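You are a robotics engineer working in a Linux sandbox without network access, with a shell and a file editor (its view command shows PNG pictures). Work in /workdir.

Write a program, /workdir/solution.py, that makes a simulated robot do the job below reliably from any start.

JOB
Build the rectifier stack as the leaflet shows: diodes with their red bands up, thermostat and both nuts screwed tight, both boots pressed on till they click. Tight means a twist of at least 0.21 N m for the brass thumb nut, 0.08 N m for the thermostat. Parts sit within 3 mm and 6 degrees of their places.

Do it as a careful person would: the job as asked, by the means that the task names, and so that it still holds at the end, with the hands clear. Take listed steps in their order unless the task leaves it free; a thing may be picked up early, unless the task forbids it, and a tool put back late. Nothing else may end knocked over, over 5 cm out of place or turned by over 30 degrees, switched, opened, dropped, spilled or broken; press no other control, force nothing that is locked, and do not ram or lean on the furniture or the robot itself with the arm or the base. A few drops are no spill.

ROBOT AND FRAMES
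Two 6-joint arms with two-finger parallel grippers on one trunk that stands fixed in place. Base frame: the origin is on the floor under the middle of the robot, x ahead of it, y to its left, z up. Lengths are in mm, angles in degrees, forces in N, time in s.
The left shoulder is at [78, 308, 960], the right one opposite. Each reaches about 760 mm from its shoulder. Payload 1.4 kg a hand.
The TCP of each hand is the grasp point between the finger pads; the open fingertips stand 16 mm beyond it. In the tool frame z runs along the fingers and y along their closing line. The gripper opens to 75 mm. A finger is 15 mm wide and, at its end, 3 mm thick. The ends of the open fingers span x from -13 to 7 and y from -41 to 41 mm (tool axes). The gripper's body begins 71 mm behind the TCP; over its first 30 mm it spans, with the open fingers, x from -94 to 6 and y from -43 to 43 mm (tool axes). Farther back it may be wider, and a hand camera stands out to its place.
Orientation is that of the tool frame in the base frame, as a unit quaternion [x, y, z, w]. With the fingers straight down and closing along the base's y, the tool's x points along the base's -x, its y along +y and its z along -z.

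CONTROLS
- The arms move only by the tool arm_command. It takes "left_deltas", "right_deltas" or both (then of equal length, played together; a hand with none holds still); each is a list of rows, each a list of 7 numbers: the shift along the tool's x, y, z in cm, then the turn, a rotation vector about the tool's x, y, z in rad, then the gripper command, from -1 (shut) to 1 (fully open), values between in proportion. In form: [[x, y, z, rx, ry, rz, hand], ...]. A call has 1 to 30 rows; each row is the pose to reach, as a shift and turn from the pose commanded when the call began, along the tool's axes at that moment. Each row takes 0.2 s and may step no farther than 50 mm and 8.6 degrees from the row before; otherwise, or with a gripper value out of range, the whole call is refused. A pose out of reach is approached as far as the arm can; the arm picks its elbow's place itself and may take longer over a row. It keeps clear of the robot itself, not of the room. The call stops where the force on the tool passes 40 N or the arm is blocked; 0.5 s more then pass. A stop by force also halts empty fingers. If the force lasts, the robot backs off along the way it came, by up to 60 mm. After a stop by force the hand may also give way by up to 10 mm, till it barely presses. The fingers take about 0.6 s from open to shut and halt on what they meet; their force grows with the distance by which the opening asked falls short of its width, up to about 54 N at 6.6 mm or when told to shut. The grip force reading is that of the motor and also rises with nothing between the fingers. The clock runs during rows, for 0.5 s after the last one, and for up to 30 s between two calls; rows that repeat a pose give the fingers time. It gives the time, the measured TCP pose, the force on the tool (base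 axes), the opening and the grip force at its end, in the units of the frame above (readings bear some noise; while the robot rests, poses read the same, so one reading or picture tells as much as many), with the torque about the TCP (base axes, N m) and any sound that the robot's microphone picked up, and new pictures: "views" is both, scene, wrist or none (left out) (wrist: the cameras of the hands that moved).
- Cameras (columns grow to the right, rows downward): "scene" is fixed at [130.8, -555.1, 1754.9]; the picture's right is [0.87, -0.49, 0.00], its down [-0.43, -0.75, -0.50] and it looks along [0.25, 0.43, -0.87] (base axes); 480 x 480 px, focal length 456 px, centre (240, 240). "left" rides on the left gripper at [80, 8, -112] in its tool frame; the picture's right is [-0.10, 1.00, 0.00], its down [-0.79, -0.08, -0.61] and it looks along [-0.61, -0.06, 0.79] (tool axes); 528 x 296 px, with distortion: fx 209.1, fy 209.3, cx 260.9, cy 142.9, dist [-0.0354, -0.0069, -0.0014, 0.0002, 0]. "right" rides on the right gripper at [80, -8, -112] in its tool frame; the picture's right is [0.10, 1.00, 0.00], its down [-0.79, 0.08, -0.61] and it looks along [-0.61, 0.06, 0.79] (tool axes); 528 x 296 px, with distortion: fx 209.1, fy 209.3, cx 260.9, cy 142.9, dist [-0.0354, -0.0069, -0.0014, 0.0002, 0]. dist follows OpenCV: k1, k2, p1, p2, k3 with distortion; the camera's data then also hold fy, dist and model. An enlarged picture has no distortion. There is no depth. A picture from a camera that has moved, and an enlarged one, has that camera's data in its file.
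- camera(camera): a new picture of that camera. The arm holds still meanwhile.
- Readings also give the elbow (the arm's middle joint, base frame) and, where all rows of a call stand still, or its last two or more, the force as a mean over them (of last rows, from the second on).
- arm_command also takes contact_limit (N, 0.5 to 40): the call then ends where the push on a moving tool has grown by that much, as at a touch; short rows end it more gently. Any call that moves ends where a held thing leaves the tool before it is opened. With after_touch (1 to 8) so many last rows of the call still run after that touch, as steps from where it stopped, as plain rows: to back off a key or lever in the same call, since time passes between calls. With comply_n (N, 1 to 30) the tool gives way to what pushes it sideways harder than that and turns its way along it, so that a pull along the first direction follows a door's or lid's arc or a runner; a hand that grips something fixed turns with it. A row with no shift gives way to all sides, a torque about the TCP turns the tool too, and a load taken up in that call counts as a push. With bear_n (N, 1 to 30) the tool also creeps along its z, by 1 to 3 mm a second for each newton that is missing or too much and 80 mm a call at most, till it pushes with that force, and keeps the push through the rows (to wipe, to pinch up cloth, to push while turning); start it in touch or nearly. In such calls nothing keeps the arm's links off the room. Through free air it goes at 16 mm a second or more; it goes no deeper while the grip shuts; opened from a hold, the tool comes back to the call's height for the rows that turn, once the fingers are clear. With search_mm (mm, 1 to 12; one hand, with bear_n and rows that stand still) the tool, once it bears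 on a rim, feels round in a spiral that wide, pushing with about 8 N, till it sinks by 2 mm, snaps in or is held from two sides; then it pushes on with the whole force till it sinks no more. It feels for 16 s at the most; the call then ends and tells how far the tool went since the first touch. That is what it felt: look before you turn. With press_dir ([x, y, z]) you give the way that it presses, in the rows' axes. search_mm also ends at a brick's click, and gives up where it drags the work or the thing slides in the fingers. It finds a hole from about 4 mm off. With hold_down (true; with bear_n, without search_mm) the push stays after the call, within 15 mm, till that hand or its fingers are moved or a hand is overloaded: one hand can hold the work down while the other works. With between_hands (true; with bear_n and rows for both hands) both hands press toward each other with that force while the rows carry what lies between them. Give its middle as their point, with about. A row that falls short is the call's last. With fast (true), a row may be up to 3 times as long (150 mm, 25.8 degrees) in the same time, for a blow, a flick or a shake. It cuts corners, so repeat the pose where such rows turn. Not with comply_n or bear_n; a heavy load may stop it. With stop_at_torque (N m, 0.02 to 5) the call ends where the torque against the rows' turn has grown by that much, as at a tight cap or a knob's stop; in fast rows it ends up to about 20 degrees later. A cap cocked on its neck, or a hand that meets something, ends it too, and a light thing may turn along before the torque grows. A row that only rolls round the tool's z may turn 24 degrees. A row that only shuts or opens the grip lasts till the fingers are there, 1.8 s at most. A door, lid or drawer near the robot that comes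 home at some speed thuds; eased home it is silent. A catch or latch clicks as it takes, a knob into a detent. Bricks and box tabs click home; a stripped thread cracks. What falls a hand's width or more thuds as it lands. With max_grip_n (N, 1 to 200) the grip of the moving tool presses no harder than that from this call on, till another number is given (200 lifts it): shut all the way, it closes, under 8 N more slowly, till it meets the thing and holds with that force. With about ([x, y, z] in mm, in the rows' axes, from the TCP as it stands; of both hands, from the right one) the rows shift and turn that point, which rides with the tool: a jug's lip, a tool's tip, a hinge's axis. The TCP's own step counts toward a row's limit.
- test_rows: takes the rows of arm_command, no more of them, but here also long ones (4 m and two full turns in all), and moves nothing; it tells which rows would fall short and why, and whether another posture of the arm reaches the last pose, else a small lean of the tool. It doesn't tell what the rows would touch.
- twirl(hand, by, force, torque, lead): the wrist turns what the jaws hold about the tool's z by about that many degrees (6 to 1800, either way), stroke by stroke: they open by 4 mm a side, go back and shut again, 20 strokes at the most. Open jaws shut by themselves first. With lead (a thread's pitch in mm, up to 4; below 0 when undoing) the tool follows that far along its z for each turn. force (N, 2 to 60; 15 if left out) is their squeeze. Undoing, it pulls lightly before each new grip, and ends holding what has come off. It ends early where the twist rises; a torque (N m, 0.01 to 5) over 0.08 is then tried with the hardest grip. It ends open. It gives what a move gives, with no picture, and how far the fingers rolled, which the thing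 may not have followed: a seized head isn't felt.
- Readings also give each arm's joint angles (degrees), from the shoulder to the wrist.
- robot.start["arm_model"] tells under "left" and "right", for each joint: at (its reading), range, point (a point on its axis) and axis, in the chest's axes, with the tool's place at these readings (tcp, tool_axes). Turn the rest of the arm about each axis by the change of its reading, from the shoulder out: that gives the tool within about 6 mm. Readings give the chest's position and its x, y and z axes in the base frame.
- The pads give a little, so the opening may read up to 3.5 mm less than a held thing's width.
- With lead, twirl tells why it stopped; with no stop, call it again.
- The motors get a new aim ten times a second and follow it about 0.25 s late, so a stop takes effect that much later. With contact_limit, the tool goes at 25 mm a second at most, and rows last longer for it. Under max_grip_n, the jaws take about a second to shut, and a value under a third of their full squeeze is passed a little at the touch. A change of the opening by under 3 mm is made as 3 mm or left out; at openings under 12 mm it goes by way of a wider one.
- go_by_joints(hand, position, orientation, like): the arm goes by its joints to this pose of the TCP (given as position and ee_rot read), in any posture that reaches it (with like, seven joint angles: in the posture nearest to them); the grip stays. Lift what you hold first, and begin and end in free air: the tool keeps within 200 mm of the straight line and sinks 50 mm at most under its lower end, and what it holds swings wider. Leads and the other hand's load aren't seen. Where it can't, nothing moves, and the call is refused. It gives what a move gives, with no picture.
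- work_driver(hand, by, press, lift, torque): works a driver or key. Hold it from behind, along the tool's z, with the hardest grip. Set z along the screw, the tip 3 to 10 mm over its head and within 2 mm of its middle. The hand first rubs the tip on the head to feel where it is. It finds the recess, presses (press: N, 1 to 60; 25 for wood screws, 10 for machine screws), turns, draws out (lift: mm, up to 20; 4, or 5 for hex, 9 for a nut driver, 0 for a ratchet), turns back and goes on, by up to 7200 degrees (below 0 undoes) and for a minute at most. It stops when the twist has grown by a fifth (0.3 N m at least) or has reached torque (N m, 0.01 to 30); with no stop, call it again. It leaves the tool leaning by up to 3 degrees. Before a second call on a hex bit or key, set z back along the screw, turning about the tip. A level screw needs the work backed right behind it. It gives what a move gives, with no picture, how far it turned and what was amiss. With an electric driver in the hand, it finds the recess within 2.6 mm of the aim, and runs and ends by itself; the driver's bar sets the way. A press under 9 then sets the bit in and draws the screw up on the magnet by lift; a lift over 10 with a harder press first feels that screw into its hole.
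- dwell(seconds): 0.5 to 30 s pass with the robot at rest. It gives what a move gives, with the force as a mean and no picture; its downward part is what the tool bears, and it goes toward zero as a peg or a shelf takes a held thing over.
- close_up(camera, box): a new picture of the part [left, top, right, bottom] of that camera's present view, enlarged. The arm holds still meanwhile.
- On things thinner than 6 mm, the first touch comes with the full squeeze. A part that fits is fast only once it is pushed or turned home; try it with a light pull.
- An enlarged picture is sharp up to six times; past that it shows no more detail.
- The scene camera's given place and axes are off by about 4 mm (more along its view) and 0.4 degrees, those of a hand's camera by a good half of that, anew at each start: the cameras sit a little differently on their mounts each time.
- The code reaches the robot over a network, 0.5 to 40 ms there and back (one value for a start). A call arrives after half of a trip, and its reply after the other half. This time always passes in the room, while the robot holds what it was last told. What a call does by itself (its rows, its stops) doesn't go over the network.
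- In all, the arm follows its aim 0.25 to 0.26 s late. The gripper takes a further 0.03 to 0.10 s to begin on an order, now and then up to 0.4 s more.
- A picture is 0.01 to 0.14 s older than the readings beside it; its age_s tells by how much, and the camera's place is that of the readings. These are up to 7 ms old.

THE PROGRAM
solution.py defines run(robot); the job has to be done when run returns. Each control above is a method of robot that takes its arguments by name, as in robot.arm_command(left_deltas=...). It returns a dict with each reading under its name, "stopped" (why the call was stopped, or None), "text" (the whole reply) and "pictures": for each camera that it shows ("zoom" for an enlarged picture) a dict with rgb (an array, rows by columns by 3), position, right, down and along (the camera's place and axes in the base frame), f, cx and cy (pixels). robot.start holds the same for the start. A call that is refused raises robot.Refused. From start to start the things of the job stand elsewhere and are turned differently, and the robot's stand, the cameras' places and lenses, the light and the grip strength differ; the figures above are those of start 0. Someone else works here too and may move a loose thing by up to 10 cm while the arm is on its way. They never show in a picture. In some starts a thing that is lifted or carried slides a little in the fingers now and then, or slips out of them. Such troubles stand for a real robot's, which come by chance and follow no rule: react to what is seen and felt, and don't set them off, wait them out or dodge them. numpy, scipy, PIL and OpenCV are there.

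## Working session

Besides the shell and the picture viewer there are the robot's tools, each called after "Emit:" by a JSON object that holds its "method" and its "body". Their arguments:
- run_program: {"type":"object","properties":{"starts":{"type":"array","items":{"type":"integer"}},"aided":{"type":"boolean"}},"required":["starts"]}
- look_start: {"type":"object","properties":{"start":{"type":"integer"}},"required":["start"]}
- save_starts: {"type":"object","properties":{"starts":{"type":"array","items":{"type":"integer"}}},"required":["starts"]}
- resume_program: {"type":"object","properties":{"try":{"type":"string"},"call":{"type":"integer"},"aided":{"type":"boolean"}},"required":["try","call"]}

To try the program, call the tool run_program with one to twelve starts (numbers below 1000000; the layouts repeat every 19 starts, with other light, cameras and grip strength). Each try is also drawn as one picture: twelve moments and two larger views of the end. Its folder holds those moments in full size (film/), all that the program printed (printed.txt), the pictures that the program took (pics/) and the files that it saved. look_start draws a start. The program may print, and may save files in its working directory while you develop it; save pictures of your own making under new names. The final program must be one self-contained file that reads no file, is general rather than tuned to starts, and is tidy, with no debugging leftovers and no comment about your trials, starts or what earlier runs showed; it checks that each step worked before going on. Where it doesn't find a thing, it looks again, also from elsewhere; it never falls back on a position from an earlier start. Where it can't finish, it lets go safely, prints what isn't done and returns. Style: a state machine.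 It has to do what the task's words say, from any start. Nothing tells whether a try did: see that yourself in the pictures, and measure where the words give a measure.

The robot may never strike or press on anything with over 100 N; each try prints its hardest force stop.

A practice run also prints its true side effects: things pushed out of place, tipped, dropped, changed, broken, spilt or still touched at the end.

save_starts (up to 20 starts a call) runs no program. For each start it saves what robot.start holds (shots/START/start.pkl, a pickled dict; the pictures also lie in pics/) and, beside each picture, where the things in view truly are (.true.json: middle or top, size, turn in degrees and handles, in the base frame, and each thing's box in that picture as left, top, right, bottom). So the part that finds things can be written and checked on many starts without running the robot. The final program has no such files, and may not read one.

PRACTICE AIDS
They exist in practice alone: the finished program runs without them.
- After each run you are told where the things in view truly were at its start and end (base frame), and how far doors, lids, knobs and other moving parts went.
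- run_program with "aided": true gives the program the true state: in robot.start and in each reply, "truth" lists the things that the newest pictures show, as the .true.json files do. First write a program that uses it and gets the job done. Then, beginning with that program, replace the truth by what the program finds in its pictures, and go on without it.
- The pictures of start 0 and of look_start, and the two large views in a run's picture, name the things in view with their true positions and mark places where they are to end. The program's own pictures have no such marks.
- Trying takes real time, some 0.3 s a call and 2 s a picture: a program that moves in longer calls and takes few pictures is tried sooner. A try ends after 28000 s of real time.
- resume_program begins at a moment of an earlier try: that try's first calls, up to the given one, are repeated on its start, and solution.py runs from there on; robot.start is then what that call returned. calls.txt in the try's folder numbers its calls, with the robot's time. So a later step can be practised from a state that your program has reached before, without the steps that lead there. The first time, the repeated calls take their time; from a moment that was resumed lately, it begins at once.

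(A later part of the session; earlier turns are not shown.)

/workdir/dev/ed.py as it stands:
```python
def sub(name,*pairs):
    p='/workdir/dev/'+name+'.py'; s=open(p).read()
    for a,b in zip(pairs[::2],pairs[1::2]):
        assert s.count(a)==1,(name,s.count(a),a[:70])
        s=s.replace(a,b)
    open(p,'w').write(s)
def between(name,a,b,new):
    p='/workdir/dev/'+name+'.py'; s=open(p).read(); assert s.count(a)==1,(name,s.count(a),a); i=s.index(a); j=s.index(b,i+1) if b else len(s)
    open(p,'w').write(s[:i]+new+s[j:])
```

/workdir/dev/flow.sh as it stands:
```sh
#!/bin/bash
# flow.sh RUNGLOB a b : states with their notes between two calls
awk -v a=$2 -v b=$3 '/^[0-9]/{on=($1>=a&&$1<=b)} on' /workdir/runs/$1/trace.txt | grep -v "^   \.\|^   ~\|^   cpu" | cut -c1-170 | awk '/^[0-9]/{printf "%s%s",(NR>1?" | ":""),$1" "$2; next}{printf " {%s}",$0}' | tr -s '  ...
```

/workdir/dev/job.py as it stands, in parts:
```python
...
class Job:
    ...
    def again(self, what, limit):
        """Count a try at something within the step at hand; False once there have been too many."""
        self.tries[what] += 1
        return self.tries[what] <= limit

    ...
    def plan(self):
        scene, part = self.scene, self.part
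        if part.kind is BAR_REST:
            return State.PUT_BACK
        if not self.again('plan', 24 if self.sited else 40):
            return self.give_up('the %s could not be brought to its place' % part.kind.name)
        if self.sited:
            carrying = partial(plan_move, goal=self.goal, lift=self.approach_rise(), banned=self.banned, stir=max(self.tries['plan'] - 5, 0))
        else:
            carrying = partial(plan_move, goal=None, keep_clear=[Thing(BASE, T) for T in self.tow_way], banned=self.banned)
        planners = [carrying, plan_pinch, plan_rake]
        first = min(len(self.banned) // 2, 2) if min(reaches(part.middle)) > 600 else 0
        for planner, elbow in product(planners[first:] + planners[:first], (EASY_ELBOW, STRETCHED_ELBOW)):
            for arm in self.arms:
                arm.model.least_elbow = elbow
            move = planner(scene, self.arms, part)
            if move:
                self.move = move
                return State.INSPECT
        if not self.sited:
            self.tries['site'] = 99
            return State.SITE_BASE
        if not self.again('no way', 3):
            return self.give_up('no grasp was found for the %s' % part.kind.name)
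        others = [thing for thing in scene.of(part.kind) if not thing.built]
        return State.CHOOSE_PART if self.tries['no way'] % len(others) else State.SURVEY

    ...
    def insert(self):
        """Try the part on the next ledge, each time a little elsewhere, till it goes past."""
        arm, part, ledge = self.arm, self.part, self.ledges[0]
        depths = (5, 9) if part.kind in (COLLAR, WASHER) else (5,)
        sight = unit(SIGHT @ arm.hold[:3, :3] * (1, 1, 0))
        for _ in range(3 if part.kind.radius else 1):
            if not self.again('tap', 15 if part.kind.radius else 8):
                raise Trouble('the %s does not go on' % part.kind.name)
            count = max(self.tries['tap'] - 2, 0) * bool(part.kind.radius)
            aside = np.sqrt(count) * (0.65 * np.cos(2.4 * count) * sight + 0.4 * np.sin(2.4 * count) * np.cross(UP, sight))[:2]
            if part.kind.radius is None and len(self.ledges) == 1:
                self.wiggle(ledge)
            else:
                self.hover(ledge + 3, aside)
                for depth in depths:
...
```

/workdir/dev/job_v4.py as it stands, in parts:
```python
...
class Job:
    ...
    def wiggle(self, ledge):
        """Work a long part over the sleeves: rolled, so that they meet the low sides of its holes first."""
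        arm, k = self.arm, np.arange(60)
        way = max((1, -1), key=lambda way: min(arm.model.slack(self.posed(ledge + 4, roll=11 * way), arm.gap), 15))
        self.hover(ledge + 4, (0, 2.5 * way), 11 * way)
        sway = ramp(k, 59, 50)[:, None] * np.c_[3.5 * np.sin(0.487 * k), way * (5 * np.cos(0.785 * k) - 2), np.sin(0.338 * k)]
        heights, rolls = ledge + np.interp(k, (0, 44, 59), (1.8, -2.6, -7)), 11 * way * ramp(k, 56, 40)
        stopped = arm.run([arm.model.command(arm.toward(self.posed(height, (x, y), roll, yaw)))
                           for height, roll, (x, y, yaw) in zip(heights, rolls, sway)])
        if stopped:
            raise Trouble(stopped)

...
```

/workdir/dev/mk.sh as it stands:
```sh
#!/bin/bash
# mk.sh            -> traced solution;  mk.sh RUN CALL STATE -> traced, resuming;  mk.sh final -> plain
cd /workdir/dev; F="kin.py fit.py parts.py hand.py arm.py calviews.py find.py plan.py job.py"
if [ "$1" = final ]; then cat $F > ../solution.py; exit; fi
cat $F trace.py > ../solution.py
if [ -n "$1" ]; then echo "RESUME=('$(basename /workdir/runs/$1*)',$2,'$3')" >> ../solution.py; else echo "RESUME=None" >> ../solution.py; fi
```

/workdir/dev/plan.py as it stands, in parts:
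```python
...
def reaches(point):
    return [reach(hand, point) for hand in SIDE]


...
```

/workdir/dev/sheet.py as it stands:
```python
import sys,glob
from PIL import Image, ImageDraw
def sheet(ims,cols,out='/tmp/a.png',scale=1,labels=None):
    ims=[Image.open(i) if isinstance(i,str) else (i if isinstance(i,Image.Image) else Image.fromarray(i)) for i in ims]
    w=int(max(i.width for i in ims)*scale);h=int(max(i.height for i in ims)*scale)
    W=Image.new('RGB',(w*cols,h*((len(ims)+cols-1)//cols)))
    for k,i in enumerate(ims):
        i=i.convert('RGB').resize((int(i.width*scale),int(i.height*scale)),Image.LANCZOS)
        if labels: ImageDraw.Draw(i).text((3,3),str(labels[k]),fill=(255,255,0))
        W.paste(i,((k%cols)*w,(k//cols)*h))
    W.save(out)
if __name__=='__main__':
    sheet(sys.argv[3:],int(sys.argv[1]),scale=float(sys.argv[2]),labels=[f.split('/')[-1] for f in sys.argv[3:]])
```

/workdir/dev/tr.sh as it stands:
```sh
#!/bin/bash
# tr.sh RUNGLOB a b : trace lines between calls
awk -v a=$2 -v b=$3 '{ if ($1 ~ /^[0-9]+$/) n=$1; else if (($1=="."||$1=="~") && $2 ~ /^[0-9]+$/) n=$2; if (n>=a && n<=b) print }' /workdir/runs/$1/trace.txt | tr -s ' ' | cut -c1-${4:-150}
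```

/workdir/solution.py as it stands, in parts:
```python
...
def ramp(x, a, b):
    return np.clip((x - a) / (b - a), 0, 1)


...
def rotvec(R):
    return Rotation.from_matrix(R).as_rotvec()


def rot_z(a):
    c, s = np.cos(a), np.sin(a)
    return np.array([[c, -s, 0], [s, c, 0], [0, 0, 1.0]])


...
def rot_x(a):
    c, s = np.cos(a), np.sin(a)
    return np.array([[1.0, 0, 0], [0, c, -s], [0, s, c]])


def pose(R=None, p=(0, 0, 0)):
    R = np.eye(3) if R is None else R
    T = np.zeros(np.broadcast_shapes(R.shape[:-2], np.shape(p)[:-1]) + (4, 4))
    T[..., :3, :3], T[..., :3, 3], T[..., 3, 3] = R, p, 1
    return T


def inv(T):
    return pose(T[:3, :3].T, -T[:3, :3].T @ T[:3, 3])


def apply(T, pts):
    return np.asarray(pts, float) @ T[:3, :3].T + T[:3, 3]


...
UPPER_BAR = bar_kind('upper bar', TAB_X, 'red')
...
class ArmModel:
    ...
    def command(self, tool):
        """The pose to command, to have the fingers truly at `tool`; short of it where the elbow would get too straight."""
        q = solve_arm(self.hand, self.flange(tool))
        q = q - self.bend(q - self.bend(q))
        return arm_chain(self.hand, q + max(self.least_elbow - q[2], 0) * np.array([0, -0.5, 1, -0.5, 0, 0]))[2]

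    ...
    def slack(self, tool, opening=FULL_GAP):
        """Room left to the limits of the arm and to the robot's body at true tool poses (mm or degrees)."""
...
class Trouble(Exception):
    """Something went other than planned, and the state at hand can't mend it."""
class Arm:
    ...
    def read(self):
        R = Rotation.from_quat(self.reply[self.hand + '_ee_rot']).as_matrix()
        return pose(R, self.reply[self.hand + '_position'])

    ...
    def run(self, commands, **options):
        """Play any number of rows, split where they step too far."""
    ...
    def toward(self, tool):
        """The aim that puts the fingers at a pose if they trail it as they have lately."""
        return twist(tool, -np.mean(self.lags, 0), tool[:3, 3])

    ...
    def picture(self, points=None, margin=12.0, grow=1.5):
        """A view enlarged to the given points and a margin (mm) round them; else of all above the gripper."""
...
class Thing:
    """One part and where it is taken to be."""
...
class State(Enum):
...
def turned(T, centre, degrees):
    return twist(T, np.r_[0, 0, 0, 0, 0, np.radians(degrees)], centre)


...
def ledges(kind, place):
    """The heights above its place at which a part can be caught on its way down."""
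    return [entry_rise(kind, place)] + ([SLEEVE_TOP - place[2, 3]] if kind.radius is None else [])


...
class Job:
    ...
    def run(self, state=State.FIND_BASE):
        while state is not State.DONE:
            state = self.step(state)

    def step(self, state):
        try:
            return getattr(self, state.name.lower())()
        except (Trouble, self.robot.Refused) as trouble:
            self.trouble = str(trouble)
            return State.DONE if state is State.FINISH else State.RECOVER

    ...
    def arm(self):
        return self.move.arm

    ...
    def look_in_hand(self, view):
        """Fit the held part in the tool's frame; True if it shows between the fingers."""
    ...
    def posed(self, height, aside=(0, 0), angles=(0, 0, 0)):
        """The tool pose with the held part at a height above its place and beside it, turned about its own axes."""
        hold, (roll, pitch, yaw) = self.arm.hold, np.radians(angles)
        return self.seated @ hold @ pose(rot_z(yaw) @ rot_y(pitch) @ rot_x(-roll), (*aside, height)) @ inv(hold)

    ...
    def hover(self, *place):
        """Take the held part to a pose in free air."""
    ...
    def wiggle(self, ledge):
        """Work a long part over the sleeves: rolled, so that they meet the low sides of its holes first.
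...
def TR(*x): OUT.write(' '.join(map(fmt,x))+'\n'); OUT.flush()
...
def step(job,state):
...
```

```bash
cd /workdir/dev; grep -h "INSERT\|wiggle\|look_in_hand\|CHECK\|TROUBLE" ../runs/053*/trace.txt | cut -c1-130 | head -50
```

```text
475 INSERT upper bar
   . 477 r wiggle z 828.4 lag [-4.7 -2.3 -3.6] [-0.90 0.90 0.40] F [2 3 -4] tq 0.02 gap 49.4 
   . 478 r wiggle z 825.2 lag [-0.40 -2.1 -0.97] [-0.40 0.10 0.10] F [-3 -3 -4] tq 0.02 gap 49.4 
   ~ 479 look_in_hand 0.81/0.82 n233 d [-0.34 -0.02 0.54] r [-0.07 4.6 0.02]
   ~ 482 look_in_hand 0.83/0.83 n240 d [0.00 -0.01 0.03] r [0.07 0.07 -0.02]
   ~ 485 look_in_hand 0.83/0.83 n240 d [-0.04 0.08 0.01] r [-0.01 -0.01 -0.02]
485 INSERT upper bar
   . 487 r wiggle z 830.1 lag [-4.4 -3.7 -4.3] [-0.90 1.1 0.40] F [2 3 -2] tq 0.02 gap 49.4 
   . 488 r wiggle z 826.6 lag [0.19 -1.7 -2.6] [-0.70 -0.20 0.20] F [-3 -3 -5] tq 0.02 gap 49.4 
   ~ 489 look_in_hand 0.82/0.82 n244 d [-0.19 -0.08 0.37] r [-0.03 2.9 0.02]
   ~ 492 look_in_hand 0.82/0.82 n249 d [-0.05 0.06 -0.01] r [0.06 0.05 -0.02]
492 INSERT upper bar
   . 494 r wiggle z 829.9 lag [-3.9 -4.4 -5.3] [-1.6 0.70 -0.30] F [3 4 -4] tq -0.03 gap 49.4 
   . 495 r wiggle z 826.0 lag [0.67 -3.0 -2.9] [-1.0 -0.40 -0.10] F [-3 -2 -5] tq 0.00 gap 49.4 
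   ~ 496 look_in_hand 0.80/0.81 n248 d [-0.26 -0.02 0.33] r [0.04 3.2 0.01]
   ~ 499 look_in_hand 0.84/0.84 n257 d [0.03 -0.02 0.00] r [-0.03 0.05 0.01]
499 INSERT upper bar
   . 501 r wiggle z 829.2 lag [-2.3 -4.6 -5.6] [-1.7 0.60 0.20] F [0 2 -3] tq 0.05 gap 49.4 
   . 502 r wiggle z 825.4 lag [1.9 -3.9 -3.6] [-1.2 -0.40 -0.00] F [-3 -3 -5] tq 0.02 gap 49.4 
   ~ 503 look_in_hand 0.78/0.79 n257 d [-0.23 -0.04 0.42] r [-0.01 3.9 0.03]
   ~ 503 look_in_hand 0.79/0.79 n257 d [-0.22 -0.05 0.42] r [-0.01 3.9 0.03]
   ~ 506 look_in_hand 0.81/0.81 n272 d [-0.03 0.02 0.06] r [-0.01 0.09 -0.03]
   ~ 509 look_in_hand 0.81/0.81 n269 d [-0.07 0.04 -0.04] r [0.01 -0.01 -0.05]
509 INSERT upper bar
   . 511 r wiggle z 828.9 lag [-4.2 -4.7 -5.8] [-1.4 0.90 -0.20] F [5 4 -4] tq 0.15 gap 49.4 
   . 512 r wiggle z 826.7 lag [1.3 -4.3 -2.7] [-1.3 -0.50 -0.10] F [-4 -2 -5] tq 0.00 gap 49.4 
   ~ 513 look_in_hand 0.75/0.77 n269 d [-0.33 -0.03 0.61] r [0.02 5.0 0.02]
   ~ 513 look_in_hand 0.77/0.77 n269 d [-0.33 -0.03 0.61] r [0.02 5.0 0.02]
   ~ 516 look_in_hand 0.78/0.78 n280 d [0.01 0.01 0.04] r [0.02 0.10 -0.02]
   ~ 519 look_in_hand 0.80/0.80 n279 d [-0.13 0.06 -0.02] r [-0.02 -0.09 -0.04]
519 INSERT upper bar
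   . 521 r wiggle z 828.9 lag [-3.2 -5.1 -6.0] [-1.7 0.20 -0.00] F [5 5 -5] tq 0.04 gap 49.4 
   . 522 r wiggle z 824.7 lag [1.5 -4.2 -4.1] [-1.3 -0.50 0.10] F [-4 -2 -2] tq 0.00 gap 49.4 
   ~ 523 look_in_hand 0.75/0.76 n305 d [-0.30 -0.03 0.57] r [0.08 4.5 0.01]
   ~ 523 look_in_hand 0.76/0.76 n305 d [-0.30 -0.03 0.57] r [0.08 4.5 0.01]
   ~ 526 look_in_hand 0.78/0.78 n304 d [-0.07 0.04 0.02] r [-0.02 -0.01 -0.01]
   ~ 529 look_in_hand 0.76/0.76 n306 d [0.00 0.02 -0.04] r [0.01 0.03 -0.04]
529 INSERT upper bar
   . 531 r wiggle z 828.8 lag [-2.1 -5.1 -6.4] [-2.0 -0.00 -0.10] F [0 2 -3] tq 0.10 gap 49.4 
   . 532 r wiggle z 824.9 lag [1.2 -4.2 -4.5] [-1.6 -0.90 -0.10] F [1 0 -2] tq 0.03 gap 49.4 
   ~ 533 look_in_hand 0.73/0.75 n298 d [-0.35 -0.02 0.58] r [0.02 4.5 -0.01]
   ~ 533 look_in_hand 0.75/0.75 n298 d [-0.35 -0.02 0.57] r [0.02 4.5 -0.01]
   ~ 536 look_in_hand 0.75/0.75 n291 d [-0.02 0.05 -0.02] r [-0.01 -0.01 -0.03]
   ~ 539 look_in_hand 0.75/0.75 n288 d [0.00 -0.02 -0.04] r [0.01 0.07 0.00]
539 INSERT upper bar
   . 541 r wiggle z 826.6 lag [-2.5 -5.9 -8.5] [-2.4 0.50 -0.20] F [-4 -1 -4] tq 0.23 gap 49.4 
   . 542 r wiggle z 823.9 lag [2.8 -4.6 -5.8] [-1.4 -1.0 -0.00] F [-8 -3 -2] tq -0.05 gap 49.4 
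   ~ 543 look_in_hand 0.70/0.72 n280 d [-0.38 0.05 0.63] r [-0.02 4.6 -0.12]
   ~ 543 look_in_hand 0.71/0.72 n280 d [-0.38 0.05 0.63] r [-0.02 4.6 -0.13]
   ~ 546 look_in_hand 0.75/0.75 n274 d [0.01 -0.03 0.01] r [-0.02 -0.07 0.06]
```

```bash
cd /workdir/dev; ./mk.sh 052_start209 475 INSERT; cat >> ../solution.py <<'E'
def experiment(job):
    self=job; arm=job.arm; ledge=job.ledges[0]; k=np.arange(60)
    way = max((1,-1), key=lambda way: min(arm.model.slack(self.posed(ledge + 4, angles=(11 * way, 0, 0)), arm.gap), 15))
    TR('way',way,'hold',arm.hold[:3,3],'inv',inv(arm.hold)[:3,3])
    self.hover(ledge + 4, (0, 2.5 * way), (11 * way, 0, 0))
    fading = ramp(k, 59, 50)
    heights = ledge + np.interp(k, (0, 44, 59), (1.8, -2.6, -7))
    asides = np.c_[3.5 * np.sin(0.487 * k) * fading, way * (5 * np.cos(0.785 * k) - 2) * fading]
    angles = np.c_[11 * way * ramp(k, 56, 40), 0*k, np.sin(0.338 * k) * fading]
    rows=[arm.model.command(arm.toward(self.posed(*row))) for row in zip(heights, asides, angles)]
    goal=self.seated@arm.hold; ims=[]
    for a,b in ((0,5),(5,13),(13,21),(21,25),(25,29),(29,37),(37,45),(45,53)):
        arm.run(rows[a:b])
        self.look_in_hand(arm.picture(Thing(self.part.kind, arm.tool @ arm.hold).corners, margin=8))
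        D=inv(goal)@self.part.T
        TR('at',b,'cmd',asides[b-1],heights[b-1]-ledge,'ends',apply(D,[97,0,-ledge])-(97,0,0),apply(D,[-97,0,-ledge])+(97,0,0),'rot',np.degrees(rotvec(D[:3,:3])))
        v=arm.picture(apply(goal,[[97,0,ledge]]),margin=14); ims.append(cv2.resize(v.rgb[:,100:-100],(390,350)))
    cv2.imwrite('near.png',np.vstack([np.hstack(ims[:4]),np.hstack(ims[4:])])[...,::-1])
E
```

```text
(no output)
```

Emit:
{"method": "resume_program", "body": {"try": "052_start209", "call": 475}}

```text
start 209: the program ran to its end; ended at 986 s after 25 calls; force stops 0; side effects: stack plus is still touched; picture: runs/054_start209/film.png
truly, at the start (base frame, mm): lower heat sink middle [509.0, 70.0, 785.0], turned -99.0 degrees; lower bus bar middle [552.0, 395.0, 752.0], turned -90.0 degrees; upper bus bar middle [527.0, -205.0, 748.0], turned 154.0 degrees; diode locator middle [681.0, 70.0, 745.0], turned -82.0 degrees; disc diode middle [420.0, 355.0, 740.0], turned -126.0 degrees; disc diode middle [347.0, 439.0, 740.0], turned 25.0 degrees; disc diode middle [352.0, 165.0, 740.0], turned -121.0 degrees; upper heat sink middle [767.0, 454.0, 748.0], turned 18.0 degrees; stud sleeve middle [405.0, -368.0, 748.0], turned 154.0 degrees; insulating collar middle [358.0, 25.0, 734.0], turned -57.0 degrees; thrust washer middle [539.0, -370.0, 743.0], turned -89.0 degrees; stud sleeve middle [257.0, -198.0, 748.0], turned -51.0 degrees; insulating collar middle [473.0, -398.0, 734.0], turned -167.0 degrees; thrust washer middle [591.0, -369.0, 743.0], turned -89.0 degrees; blue terminal boot middle [333.0, 511.0, 739.0], turned -55.0 degrees; red terminal boot middle [341.0, 361.0, 739.0], turned 105.0 degrees
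truly, at the end (base frame, mm): lower heat sink middle [406.0, 46.0, 785.0], turned -59.0 degrees; lower bus bar middle [378.0, 30.0, 785.0], turned -59.0 degrees; upper bus bar middle [378.0, 30.0, 814.0], turned -60.0 degrees; diode locator middle [407.0, 46.0, 782.0], turned 120.0 degrees; upper heat sink middle [767.0, 454.0, 748.0], turned 18.0 degrees; stud sleeve middle [456.0, -37.0, 793.0], turned -139.0 degrees; insulating collar middle [388.0, 269.0, 734.0], turned -57.0 degrees; thrust washer middle [539.0, -370.0, 743.0], turned -89.0 degrees; stud sleeve middle [358.0, 130.0, 793.0], turned 19.0 degrees; insulating collar middle [473.0, -398.0, 734.0], turned -167.0 degrees; thrust washer middle [591.0, -369.0, 743.0], turned -89.0 degrees; blue terminal boot middle [333.0, 511.0, 739.0], turned -55.0 degrees; red terminal boot middle [341.0, 361.0, 739.0], turned 105.0 degrees; brass thumb nut middle [712.0, -356.0, 737.0], turned 149.0 degrees; brass thumb nut middle [629.0, -465.0, 737.0], turned -19.0 degrees; thermostat middle [361.0, 19.0, 789.0], turned -160.0 degrees
```

```bash
cd /workdir/dev; grep -h "^way\|^at\|Error" ../runs/054*/trace.txt | cut -c1-170; cp ../runs/054*/near.png /tmp/a.png
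```

```text
way -1 hold [-16.2 -0.15 25.0] inv [22.9 0.08 19.1]
at 5 cmd [3.3 7.0] 1.4 ends [3.6 4.6 1.2] [3.6 2.7 0.51] rot [9.9 -0.15 0.58]
at 13 cmd [-1.5 7.0] 0.60 ends [-0.50 0.86 -0.03] [-0.49 3.0 -0.10] rot [9.5 -0.07 -0.62]
at 21 cmd [-1.1 7.0] -0.20 ends [-0.06 4.2 -0.99] [-0.06 3.5 -1.5] rot [9.9 -0.15 0.20]
at 25 cmd [-2.7 -3.0] -0.60 ends [-2.4 1.3 -1.1] [-2.4 -0.12 -1.3] rot [10.9 -0.03 0.42]
at 29 cmd [3.1 7.0] -1.0 ends [2.5 3.2 -1.5] [2.5 3.2 -1.3] rot [9.7 0.07 -0.01]
at 37 cmd [-3.4 7.0] -1.8 ends [-1.7 1.2 -2.3] [-1.7 2.7 -3.7] rot [9.5 -0.46 -0.41]
at 45 cmd [1.9 7.0] -2.6 ends [1.7 3.3 -2.7] [1.8 2.2 -4.7] rot [6.9 -0.56 0.34]
at 53 cmd [0.52 5.4] -4.9 ends [0.66 0.60 -4.9] [0.69 2.2 -8.4] rot [2.0 -1.0 -0.44]
```

View /tmp/a.png

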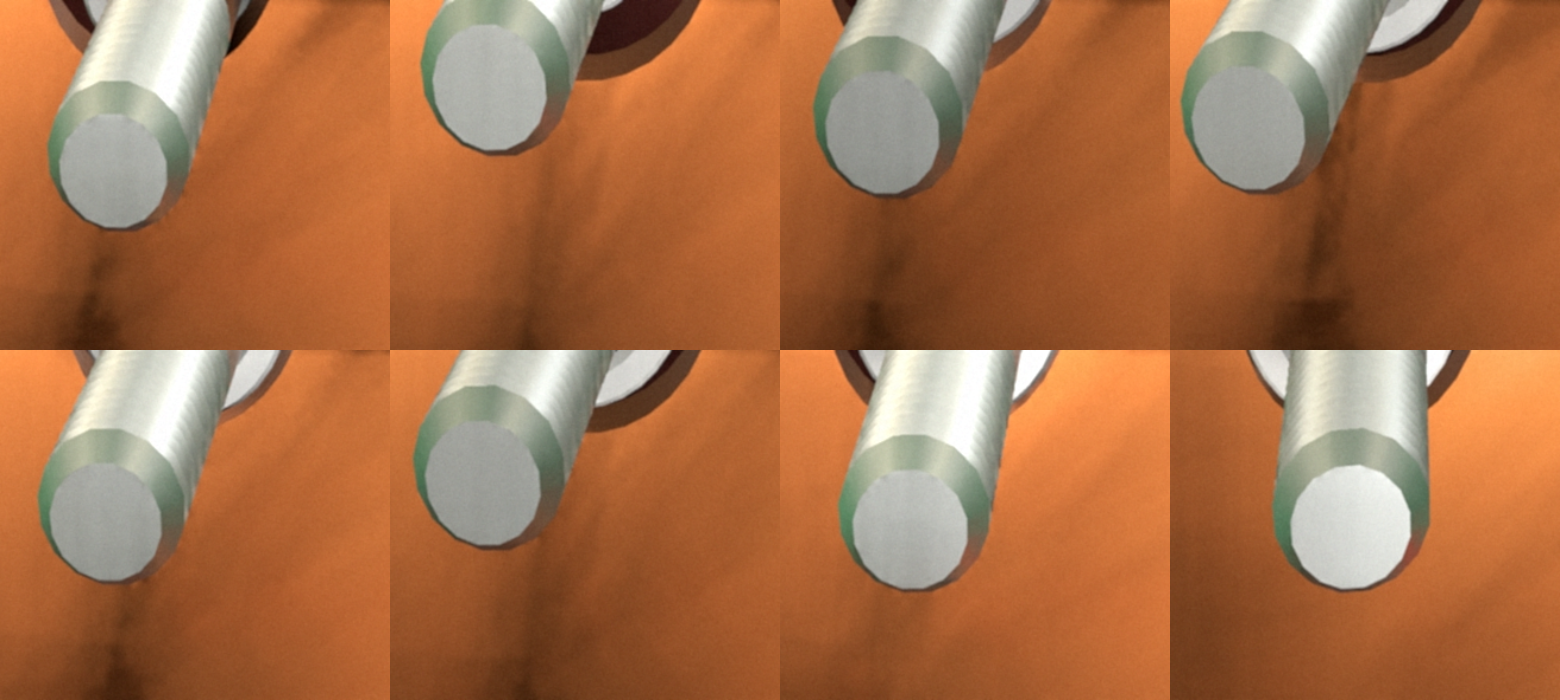

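```bash
cd /workdir/dev; python3 - <<'E'
exec(open('ed.py').read())
between('job','    def posed(self','    def sink','''    def posed(self, height, aside=(0, 0), roll=0.0, yaw=0.0):
        """The tool pose with the held part at a height above its place: beside it, rolled about its length, turned."""
        hold = self.arm.hold
        return self.seated @ hold @ pose(rot_z(np.radians(yaw)) @ rot_x(-np.radians(roll)), (*aside, height)) @ inv(hold)

''')
between('job','    def wiggle(self','        if stopped:\n            raise Trouble(stopped)\n\n    def insert','''    def wiggle(self, ledge):
        """Work a long part over the sleeves: rolled, so that they meet the low sides of its holes first. Later tries are slower."""
        arm, k = self.arm, np.linspace(0, 59, 60 * min(self.tries['tap'] + 1, 3))
        ways = (1, -1) if self.tries['tap'] % 3 else (-1, 1)
        way = max(ways, key=lambda way: min(arm.model.slack(self.posed(ledge + 4, roll=11 * way), arm.gap), 15))
        self.hover(ledge + 4, (0, 2.5 * way), 11 * way)
        sway = ramp(k, 59, 50)[:, None] * np.c_[3.5 * np.sin(0.487 * k), way * (5 * np.cos(0.785 * k) - 2), np.sin(0.338 * k)]
        heights, rolls = ledge + np.interp(k, (0, 44, 59), (1.8, -2.6, -7)), 11 * way * ramp(k, 56, 40)
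        stopped = arm.run([arm.model.command(arm.toward(self.posed(height, (x, y), roll, yaw)))
                           for height, roll, (x, y, yaw) in zip(heights, rolls, sway)])
''')
E
./mk.sh 052_start209 475 INSERT; cat >> ../solution.py <<'E'
def experiment(job):
    job.map_stale=False
    s=State.INSERT
    while job.steps[0][0] is UPPER_BAR and s not in (State.DONE,State.RECOVER,State.LOWER) and job.tries['tap']<5: s=job.step(s)
    print(s)
E
```

```text
(no output)
```

Emit:
{"method": "resume_program", "body": {"try": "052_start209", "call": 475}}

```text
start 209: the program ran to its end; ended at 1178 s after 60 calls; force stops 0; side effects: stack plus is still touched; picture: runs/055_start209/film.png
truly, at the start (base frame, mm): lower heat sink middle [509.0, 70.0, 785.0], turned -99.0 degrees; lower bus bar middle [552.0, 395.0, 752.0], turned -90.0 degrees; upper bus bar middle [527.0, -205.0, 748.0], turned 154.0 degrees; diode locator middle [681.0, 70.0, 745.0], turned -82.0 degrees; disc diode middle [420.0, 355.0, 740.0], turned -126.0 degrees; disc diode middle [347.0, 439.0, 740.0], turned 25.0 degrees; disc diode middle [352.0, 165.0, 740.0], turned -121.0 degrees; upper heat sink middle [767.0, 454.0, 748.0], turned 18.0 degrees; stud sleeve middle [405.0, -368.0, 748.0], turned 154.0 degrees; insulating collar middle [358.0, 25.0, 734.0], turned -57.0 degrees; thrust washer middle [539.0, -370.0, 743.0], turned -89.0 degrees; stud sleeve middle [257.0, -198.0, 748.0], turned -51.0 degrees; insulating collar middle [473.0, -398.0, 734.0], turned -167.0 degrees; thrust washer middle [591.0, -369.0, 743.0], turned -89.0 degrees; blue terminal boot middle [333.0, 511.0, 739.0], turned -55.0 degrees; red terminal boot middle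 [341.0, 361.0, 739.0], turned 105.0 degrees
truly, at the end (base frame, mm): lower heat sink middle [406.0, 46.0, 785.0], turned -59.0 degrees; lower bus bar middle [378.0, 30.0, 785.0], turned -59.0 degrees; upper bus bar middle [379.0, 30.0, 826.0], turned -59.0 degrees; diode locator middle [407.0, 46.0, 782.0], turned 121.0 degrees; disc diode middle [434.0, 0.0, 789.0], turned -122.0 degrees; upper heat sink middle [767.0, 454.0, 748.0], turned 18.0 degrees; stud sleeve middle [456.0, -37.0, 793.0], turned -138.0 degrees; insulating collar middle [388.0, 269.0, 734.0], turned -57.0 degrees; thrust washer middle [539.0, -370.0, 743.0], turned -89.0 degrees; stud sleeve middle [357.0, 129.0, 793.0], turned 20.0 degrees; insulating collar middle [473.0, -398.0, 734.0], turned -167.0 degrees; thrust washer middle [591.0, -369.0, 743.0], turned -89.0 degrees; blue terminal boot middle [333.0, 511.0, 739.0], turned -55.0 degrees; red terminal boot middle [341.0, 361.0, 739.0], turned 105.0 degrees; brass thumb nut middle [712.0, -356.0, 737.0], turned 149.0 degrees; brass thumb nut middle [629.0, -465.0, 737.0], turned -19.0 degrees
State.ALIGN
```

```bash
cd /workdir/dev; grep -h "INSERT\|wiggle\|look_in_hand\|CHECK\|TROUBLE" ../runs/055*/trace.txt | cut -c1-130 | head -40
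```

```text
475 INSERT upper bar
   . 477 r wiggle z 829.1 lag [-2.1 -0.94 -4.2] [-0.70 0.70 0.30] F [3 3 -5] tq 0.02 gap 49.4 
   . 478 r wiggle z 827.0 lag [-3.9 -2.3 -4.8] [-0.70 0.70 0.30] F [4 4 -4] tq 0.04 gap 49.4 
   . 479 r wiggle z 827.0 lag [-4.4 -3.5 -3.5] [-0.80 0.80 0.30] F [-4 -3 -4] tq 0.07 gap 49.4 
   . 480 r wiggle z 824.3 lag [0.33 -1.5 -1.8] [-0.50 -0.10 0.10] F [-1 0 -4] tq 0.02 gap 49.4 
   ~ 481 look_in_hand 0.82/0.83 n233 d [-0.30 0.04 0.43] r [-0.04 3.8 -0.03]
   ~ 484 look_in_hand 0.84/0.84 n240 d [0.00 -0.04 0.03] r [0.05 0.04 0.01]
484 INSERT upper bar
   . 486 r wiggle z 831.7 lag [-0.51 -4.2 -4.1] [-1.0 0.20 -0.20] F [-5 -3 -4] tq -0.02 gap 49.4 
   . 487 r wiggle z 830.4 lag [-3.5 -5.5 -4.4] [-1.2 0.70 -0.30] F [-4 -2 -4] tq -0.01 gap 49.4 
   . 488 r wiggle z 828.3 lag [-2.8 -3.2 -5.4] [-0.70 0.50 0.10] F [4 3 -5] tq 0.05 gap 49.4 
   . 489 r wiggle z 828.7 lag [0.47 -0.84 -3.9] [-0.70 -0.30 -0.70] F [0 0 -4] tq -0.20 gap 49.4 
   . 490 r wiggle z 828.6 lag [0.27 -2.9 -2.3] [-0.80 -0.60 0.20] F [-2 -1 -5] tq 0.06 gap 49.4 
   . 491 r wiggle z 825.2 lag [0.25 -1.6 -2.9] [-0.60 -0.40 0.30] F [2 2 -4] tq 0.02 gap 49.4 
   ~ 492 look_in_hand 0.80/0.81 n240 d [-0.31 -0.01 0.48] r [0.01 4.1 0.01]
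   ~ 495 look_in_hand 0.83/0.83 n247 d [-0.04 -0.01 -0.02] r [0.03 0.01 0.00]
   ~ 498 look_in_hand 0.83/0.83 n249 d [-0.01 0.08 -0.01] r [-0.05 0.02 -0.03]
498 INSERT upper bar
   . 500 r wiggle z 832.5 lag [-0.97 -5.2 -3.8] [-0.90 -0.10 -0.10] F [-2 -1 -6] tq 0.04 gap 49.4 
   . 501 r wiggle z 831.0 lag [-2.9 -4.6 -4.3] [-1.2 0.40 -0.40] F [-4 -3 -3] tq 0.04 gap 49.4 
   . 502 r wiggle z 829.5 lag [-3.6 -3.3 -4.9] [-1.4 0.70 0.30] F [3 3 -4] tq 0.04 gap 49.4 
   . 503 r wiggle z 828.9 lag [0.82 -2.7 -4.4] [-1.1 0.20 -0.60] F [4 3 -5] tq -0.09 gap 49.4 
   . 504 r wiggle z 828.3 lag [0.19 -3.1 -3.3] [-1.0 -0.50 0.10] F [-6 -5 -5] tq 0.03 gap 49.4 
   . 505 r wiggle z 825.4 lag [0.93 -2.8 -3.3] [-1.0 -0.40 -0.10] F [-4 -2 -4] tq 0.05 gap 49.4 
   ~ 506 look_in_hand 0.79/0.80 n255 d [-0.29 -0.07 0.46] r [0.02 4.3 0.01]
   ~ 509 look_in_hand 0.84/0.84 n260 d [0.07 -0.00 0.03] r [-0.04 0.05 0.02]
   ~ 512 look_in_hand 0.83/0.83 n260 d [-0.05 -0.00 0.00] r [0.01 0.01 -0.03]
512 INSERT upper bar
   . 514 r wiggle z 831.7 lag [-0.89 -5.4 -5.0] [-1.3 0.10 -0.20] F [-2 -2 -5] tq 0.04 gap 49.4 
   . 515 r wiggle z 831.1 lag [-2.2 -5.8 -4.7] [-1.6 0.80 -0.60] F [-5 -3 -5] tq -0.01 gap 49.4 
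   . 516 r wiggle z 830.5 lag [-3.2 -3.5 -4.2] [-1.4 0.70 0.40] F [3 2 -3] tq 0.07 gap 49.4 
   . 517 r wiggle z 828.5 lag [0.67 -3.4 -5.1] [-1.4 0.20 -0.60] F [3 2 -4] tq -0.05 gap 49.4 
   . 518 r wiggle z 827.7 lag [0.44 -4.6 -4.2] [-1.1 -0.70 0.20] F [-3 -2 -5] tq 0.02 gap 49.4 
   . 519 r wiggle z 826.5 lag [0.33 -3.5 -2.5] [-0.90 -0.50 -0.10] F [-1 0 -3] tq 0.01 gap 49.4 
   ~ 520 look_in_hand 0.78/0.80 n261 d [-0.34 0.00 0.60] r [0.02 4.9 -0.04]
   ~ 520 look_in_hand 0.79/0.80 n261 d [-0.34 0.00 0.61] r [0.02 4.9 -0.04]
   ~ 523 look_in_hand 0.80/0.80 n276 d [0.00 -0.02 0.01] r [-0.00 0.07 -0.00]
   ~ 526 look_in_hand 0.81/0.81 n276 d [-0.04 0.07 -0.02] r [-0.02 -0.03 -0.03]
526 INSERT upper bar
   . 528 r wiggle z 831.5 lag [-0.66 -5.2 -5.2] [-1.7 0.10 -0.40] F [5 1 -4] tq 0.03 gap 49.4 
```

```bash
cd /workdir/dev; python3 - <<'E'
exec(open('ed.py').read())
sub('job',''' first. Later tries are slower."""
        arm, k = self.arm, np.linspace(0, 59, 60 * min(self.tries['tap'] + 1, 3))
        ways = (1, -1) if self.tries['tap'] % 3 else (-1, 1)
        way = max(ways, key''',''' first."""
        arm, k = self.arm, np.arange(60)
        way = max((1, -1), key''',"self.again('tap', 15 if part.kind.radius else 8)","self.again('tap', 15 if part.kind.radius else 3)")
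E
grep -n "PLAN washer" -A1 ../runs/045_start149/trace.txt | cut -c1-140; ./flow.sh '050*103' 520 600 | cut -c1-1500; ./tr.sh '050*203' 540 590 150 | tac | awk '!/~/ || !s[$2 $3]++' | tac | head -70
```

```text
562:484 PLAN washer
563-   move relay right lean 34 w 24 cost 5.7 from [633 -522 742] r 614  to [330 -560 730]
--
573:492 PLAN washer
574-   move relay right lean 39 w 24 cost 6.9 from [635 -524 742] r 616  to [330 -560 730]
--
586:505 PLAN washer
587-   move drag right lean 34 w 24 cost -10.0 from [634 -522 742] r 615  to [534 -522 742]
--
597:513 PLAN washer
598-   move relay right lean 39 w 24 cost 13.4 from [636 -523 742] r 617  to [330 -560 730]
--
610:526 PLAN washer
611-   move rake right lean 32 w 0 cost -7.9 from [635 -524 742] r 617  to [535 -524 742]
--
623:539 PLAN washer
624-   move build right lean 15 w 24 cost 0.25 from [535 -525 742] r 525  to [271 -103 821]
--
655:559 PLAN washer
656-   move relay right lean 44 w 24 cost 7.6 from [684 -526 742] r 663  to [390 180 730]
--
662:566 PLAN washer
663-   move build right lean 24 w 24 cost 2.0 from [591 -528 742] r 577  to [407 35 821]
524 ALIGN | 526 INSERT | 533 ALIGN | 535 INSERT | 542 ALIGN | 544 INSERT | 551 ALIGN | 553 INSERT | 560 ALIGN | 562 INSERT {TROUBLE the collar does not go on} | 562 RECOVER | 563 CARRY | 566 ALIGN | 569 ALIGN | 571 INSERT | 574 LOWER | 579 VERIFY {CHECK 0.85 100 [-1.4 0.55 0.69] -0.83 0.28 } | 581 CHOOSE_PART | 581 PLAN {move build right lean 19 w 24 cost 0.88 from [583 -303 742] r 523 to [294 151 821]} | 581 INSPECT | 585 GRASP | 590 CARRY | 593 ALIGN | 595 INSERT | 598 LOWER
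 . 540 r insert z 855.6 lag [0.95 1.3 6.5] [0.60 -0.60 0.10] F [3 3 8] tq -0.01 gap 26.8 
 . 541 r hover z 857.1 lag [-0.48 0.28 0.21] [0.00 -0.10 0.20] F [-4 -5 0] tq 0.00 gap 26.8 
 . 542 r insert z 855.2 lag [2.3 1.8 5.8] [0.70 -0.70 0.10] F [0 2 6] tq -0.07 gap 26.8 
 . 543 r hover z 857.1 lag [1.1 0.42 -0.18] [0.30 -0.20 0.20] F [-6 -7 -1] tq 0.02 gap 26.8 
 . 544 r insert z 855.2 lag [2.5 1.6 5.6] [0.80 -0.70 0.20] F [0 0 5] tq -0.04 gap 26.8 
 . 545 r hover z 862.1 lag [0.49 0.49 0.68] [0.30 -0.20 0.30] F [-3 -3 -2] tq 0.00 gap 26.8 
545 ALIGN collar
 ~ 547 look_at_base 0.80/0.81 n75 d [0.38 0.85 -0.59] r [0.06 0.48 0.15]
 ~ 547 look_in_hand 0.55/0.55 n89 d [0.04 -0.00 -0.01] r [-0.13 2.7 0.01]
547 INSERT collar
 . 548 r hover z 857.3 lag [-0.19 0.29 0.19] [-0.00 0.20 -0.10] F [4 4 1] tq 0.05 gap 26.8 
 . 549 r insert z 855.3 lag [1.5 1.1 5.9] [0.30 -0.30 -0.20] F [-2 -1 5] tq -0.04 gap 26.8 
 . 550 r hover z 858.5 lag [1.1 0.33 1.1] [0.30 -0.10 -0.20] F [-3 -3 1] tq 0.00 gap 26.8 
 . 551 r insert z 855.3 lag [2.5 2.5 5.9] [0.90 -0.70 -0.20] F [0 1 6] tq 0.03 gap 26.8 
 . 552 r hover z 857.0 lag [1.1 1.5 -0.19] [0.30 -0.20 -0.20] F [2 1 -2] tq -0.01 gap 26.8 
 . 553 r insert z 855.1 lag [2.5 2.7 5.8] [0.70 -0.70 -0.30] F [-2 -3 5] tq -0.03 gap 26.8 
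 . 554 r hover z 861.4 lag [0.03 0.30 0.20] [0.20 -0.10 -0.30] F [-2 -2 0] tq 0.04 gap 26.8 
554 ALIGN collar
 ~ 556 look_at_base 0.80/0.81 n70 d [-0.97 0.41 -0.73] r [-0.02 0.50 0.07]
 ~ 556 look_in_hand 0.55/0.55 n88 d [0.14 -0.01 0.07] r [-0.32 2.8 0.02]
556 INSERT collar
 . 557 r hover z 856.7 lag [0.04 0.44 -0.25] [-0.10 0.10 0.10] F [4 3 0] tq 0.00 gap 26.8 
 . 558 r insert z 854.7 lag [2.6 2.2 5.3] [0.80 -0.70 0.10] F [2 2 6] tq -0.02 gap 26.8 
 . 559 r hover z 856.1 lag [2.0 0.74 -1.1] [0.30 -0.30 0.10] F [0 0 -1] tq 0.02 gap 26.8 
 . 560 r insert z 855.0 lag [2.5 2.3 5.1] [0.70 -0.80 0.30] F [2 1 4] tq 0.05 gap 26.8 
 . 561 r hover z 856.9 lag [0.14 0.13 -0.66] [-0.10 -0.10 0.20] F [-1 -1 -1] tq -0.03 gap 26.8 
 . 562 r insert z 854.6 lag [1.4 2.1 4.7] [0.50 -0.60 0.20] F [-3 -3 4] tq -0.03 gap 26.8 
 . 563 r hover z 860.5 lag [0.28 0.69 -1.2] [-0.10 -0.00 0.30] F [0 0 -1] tq 0.01 gap 26.8 
563 ALIGN collar
 ~ 565 look_at_base 0.78/0.79 n68 d [-0.45 0.91 -0.34] r [-0.02 0.50 0.00]
 ~ 565 look_in_hand 0.59/0.59 n87 d [-0.27 0.10 0.69] r [-0.81 2.2 0.31]
565 INSERT collar
 . 566 r hover z 857.8 lag [-0.56 -0.02 -0.58] [0.10 0.40 0.10] F [5 4 0] tq -0.02 gap 26.8 
 . 567 r insert z 854.9 lag [1.0 1.5 4.2] [0.70 -0.20 0.10] F [-3 -4 2] tq 0.04 gap 26.8 
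 . 568 r hover z 856.7 lag [0.60 0.23 -1.8] [0.20 0.10 0.20] F [2 1 -3] tq -0.03 gap 26.8 
 . 569 r insert z 854.5 lag [1.8 1.8 3.6] [0.50 -0.20 0.10] F [-4 -6 2] tq 0.01 gap 26.8 
 . 570 r hover z 858.7 lag [0.88 0.17 -0.03] [0.10 0.20 0.10] F [-4 -3 -1] tq 0.01 gap 26.8 
 . 571 r insert z 855.0 lag [1.5 0.55 4.3] [0.40 0.10 0.00] F [-2 -2 2] tq -0.01 gap 26.8 
 . 572 r hover z 861.0 lag [0.11 0.14 -1.6] [-0.00 0.30 0.20] F [3 3 -2] tq 0.06 gap 26.8 
572 ALIGN collar
 ~ 574 look_at_base 0.79/0.80 n72 d [0.69 -0.32 0.31] r [-0.02 0.48 -0.00]
 ~ 574 look_in_hand 0.58/0.58 n86 d [0.27 -0.09 -0.39] r [0.06 0.39 -0.07]
574 INSERT collar
 . 575 r hover z 858.8 lag [0.15 -1.2 -0.37] [0.00 0.40 0.10] F [5 6 0] tq -0.06 gap 26.8 
 . 576 r insert z 855.0 lag [1.3 1.4 3.6] [0.60 -0.40 -0.00] F [3 1 4] tq 0.00 gap 26.8 
 . 577 r hover z 857.9 lag [0.13 -0.05 -1.3] [0.20 0.10 -0.20] F [3 4 0] tq -0.04 gap 26.8 
 . 578 r insert z 855.0 lag [0.95 0.95 3.8] [0.50 -0.20 -0.30] F [0 0 3] tq 0.02 gap 26.8 
 . 579 r hover z 860.2 lag [0.16 0.59 1.1] [0.20 -0.10 -0.40] F [-5 -6 -1] tq 0.03 gap 26.8 
 . 580 r insert z 855.0 lag [0.82 0.56 4.2] [0.30 -0.30 -0.20] F [-1 -1 3] tq 0.00 gap 26.8 
 . 581 r hover z 860.6 lag [0.56 -0.23 -2.0] [-0.10 0.10 -0.10] F [0 1 -1] tq -0.01 gap 26.8 
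581 ALIGN collar
 ~ 583 look_at_base 0.80/0.81 n76 d [0.67 -0.93 -0.08] r [-0.05 0.49 -0.15]
 ~ 583 look_in_hand 0.61/0.61 n84 d [0.22 0.08 -0.30] r [-0.09 1.0 0.11]
583 INSERT collar
 TROUBLE the collar does not go on
583 RECOVER collar
 . 584 r recover z 888.8 lag [0.29 -0.49 -1.8] [0.00 -0.00 -0.00] F [0 0 -1] tq 0.02 gap 26.8 
584 CARRY collar
 ~ 585 look_in_hand 0.57/0.58 n98 d [-1.7 0.45 2.7] r [0.46 -1.2 0.07]
587 ALIGN collar
 ~ 589 look_at_base 0.68/0.69 n68 d [-0.05 1.9 -2.0] r [-0.18 0.24 -0.90]
 ~ 589 look_in_hand 0.59/0.59 n81 d [-0.69 0.09 1.2] r [-0.17 -0.24 0.07]
589 INSERT collar
 . 590 r hover z 856.2 lag [-0.57 -0.28 0.29] [-0.10 -0.10 -0.10] F [-7 -6 1] tq 0.05 gap 26.8 
```

```bash
cd /workdir/dev; python3 - <<'E'
exec(open('ed.py').read())
sub('job',"if min(reaches(part.middle)) > 600 else 0","if min(reaches(part.middle)) > 600 and not part.on_rib else 0")
E
grep -n "def on_rib" -B1 -A4 *.py | grep -v job_v | head -8; ./flow.sh '050*203' 515 660 | cut -c1-900; ls ../runs/050_start203 | grep '^o05[2-4]' | tr '\n' ' '; python3 sheet.py 2 0.7 ../runs/050_start203/o0547_look_in_hand.jpg ../runs/050_start203/o0574_look_in_hand.jpg ../runs/050_start103/o0535_look_in_hand.jpg ../runs/050_start103/o0553_look_in_hand.jpg
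```

```text
find.py-122-    @property
find.py:123:    def on_rib(self):
find.py-124-        return self.kind is WASHER and abs(self.T[2, 3] - TABLE_Z - REST_Z) < 5
find.py-125-
find.py-126-    @property
find.py-127-    def middle(self):
518 LOWER | 521 VERIFY {CHECK 0.83 610 [1.7 -1.2 0.02] -0.17 0.09 } | 523 CHOOSE_PART | 523 PLAN {move build right lean 29 w 28 cost 5.5 from [432 -249 730] r 375 to [437 140 813]} | 523 INSPECT | 528 GRASP | 533 CARRY | 536 ALIGN | 538 INSERT | 545 ALIGN | 547 INSERT | 554 ALIGN | 556 INSERT | 563 ALIGN | 565 INSERT | 572 ALIGN | 574 INSERT | 581 ALIGN | 583 INSERT {TROUBLE the collar does not go on} | 583 RECOVER | 584 CARRY | 587 ALIGN | 589 INSERT | 596 ALIGN | 598 INSERT | 605 ALIGN | 607 INSERT | 614 ALIGN | 616 INSERT | 623 ALIGN | 625 INSERT | 632 ALIGN | 634 INSERT {TROUBLE the collar does not go on} | 634 RECOVER | 635 SET_DOWN | 642 PLAN {move build left lean 9 w 28 cost 0.20 from [333 247 730] r 277 to [436 142 813]} | 642 INSPECT | 647 GRASP | 652 CARRY | 654 ALIGN | 656 INSERT | 659 LOWER
o0523_look_at_base.jpg o0523_look_at_seat.jpg o0528_look_at.jpg o0534_look_in_hand.jpg o0538_look_at_base.jpg o0538_look_in_hand.jpg o0547_look_at_base.jpg o0547_look_in_hand.jpg 
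```

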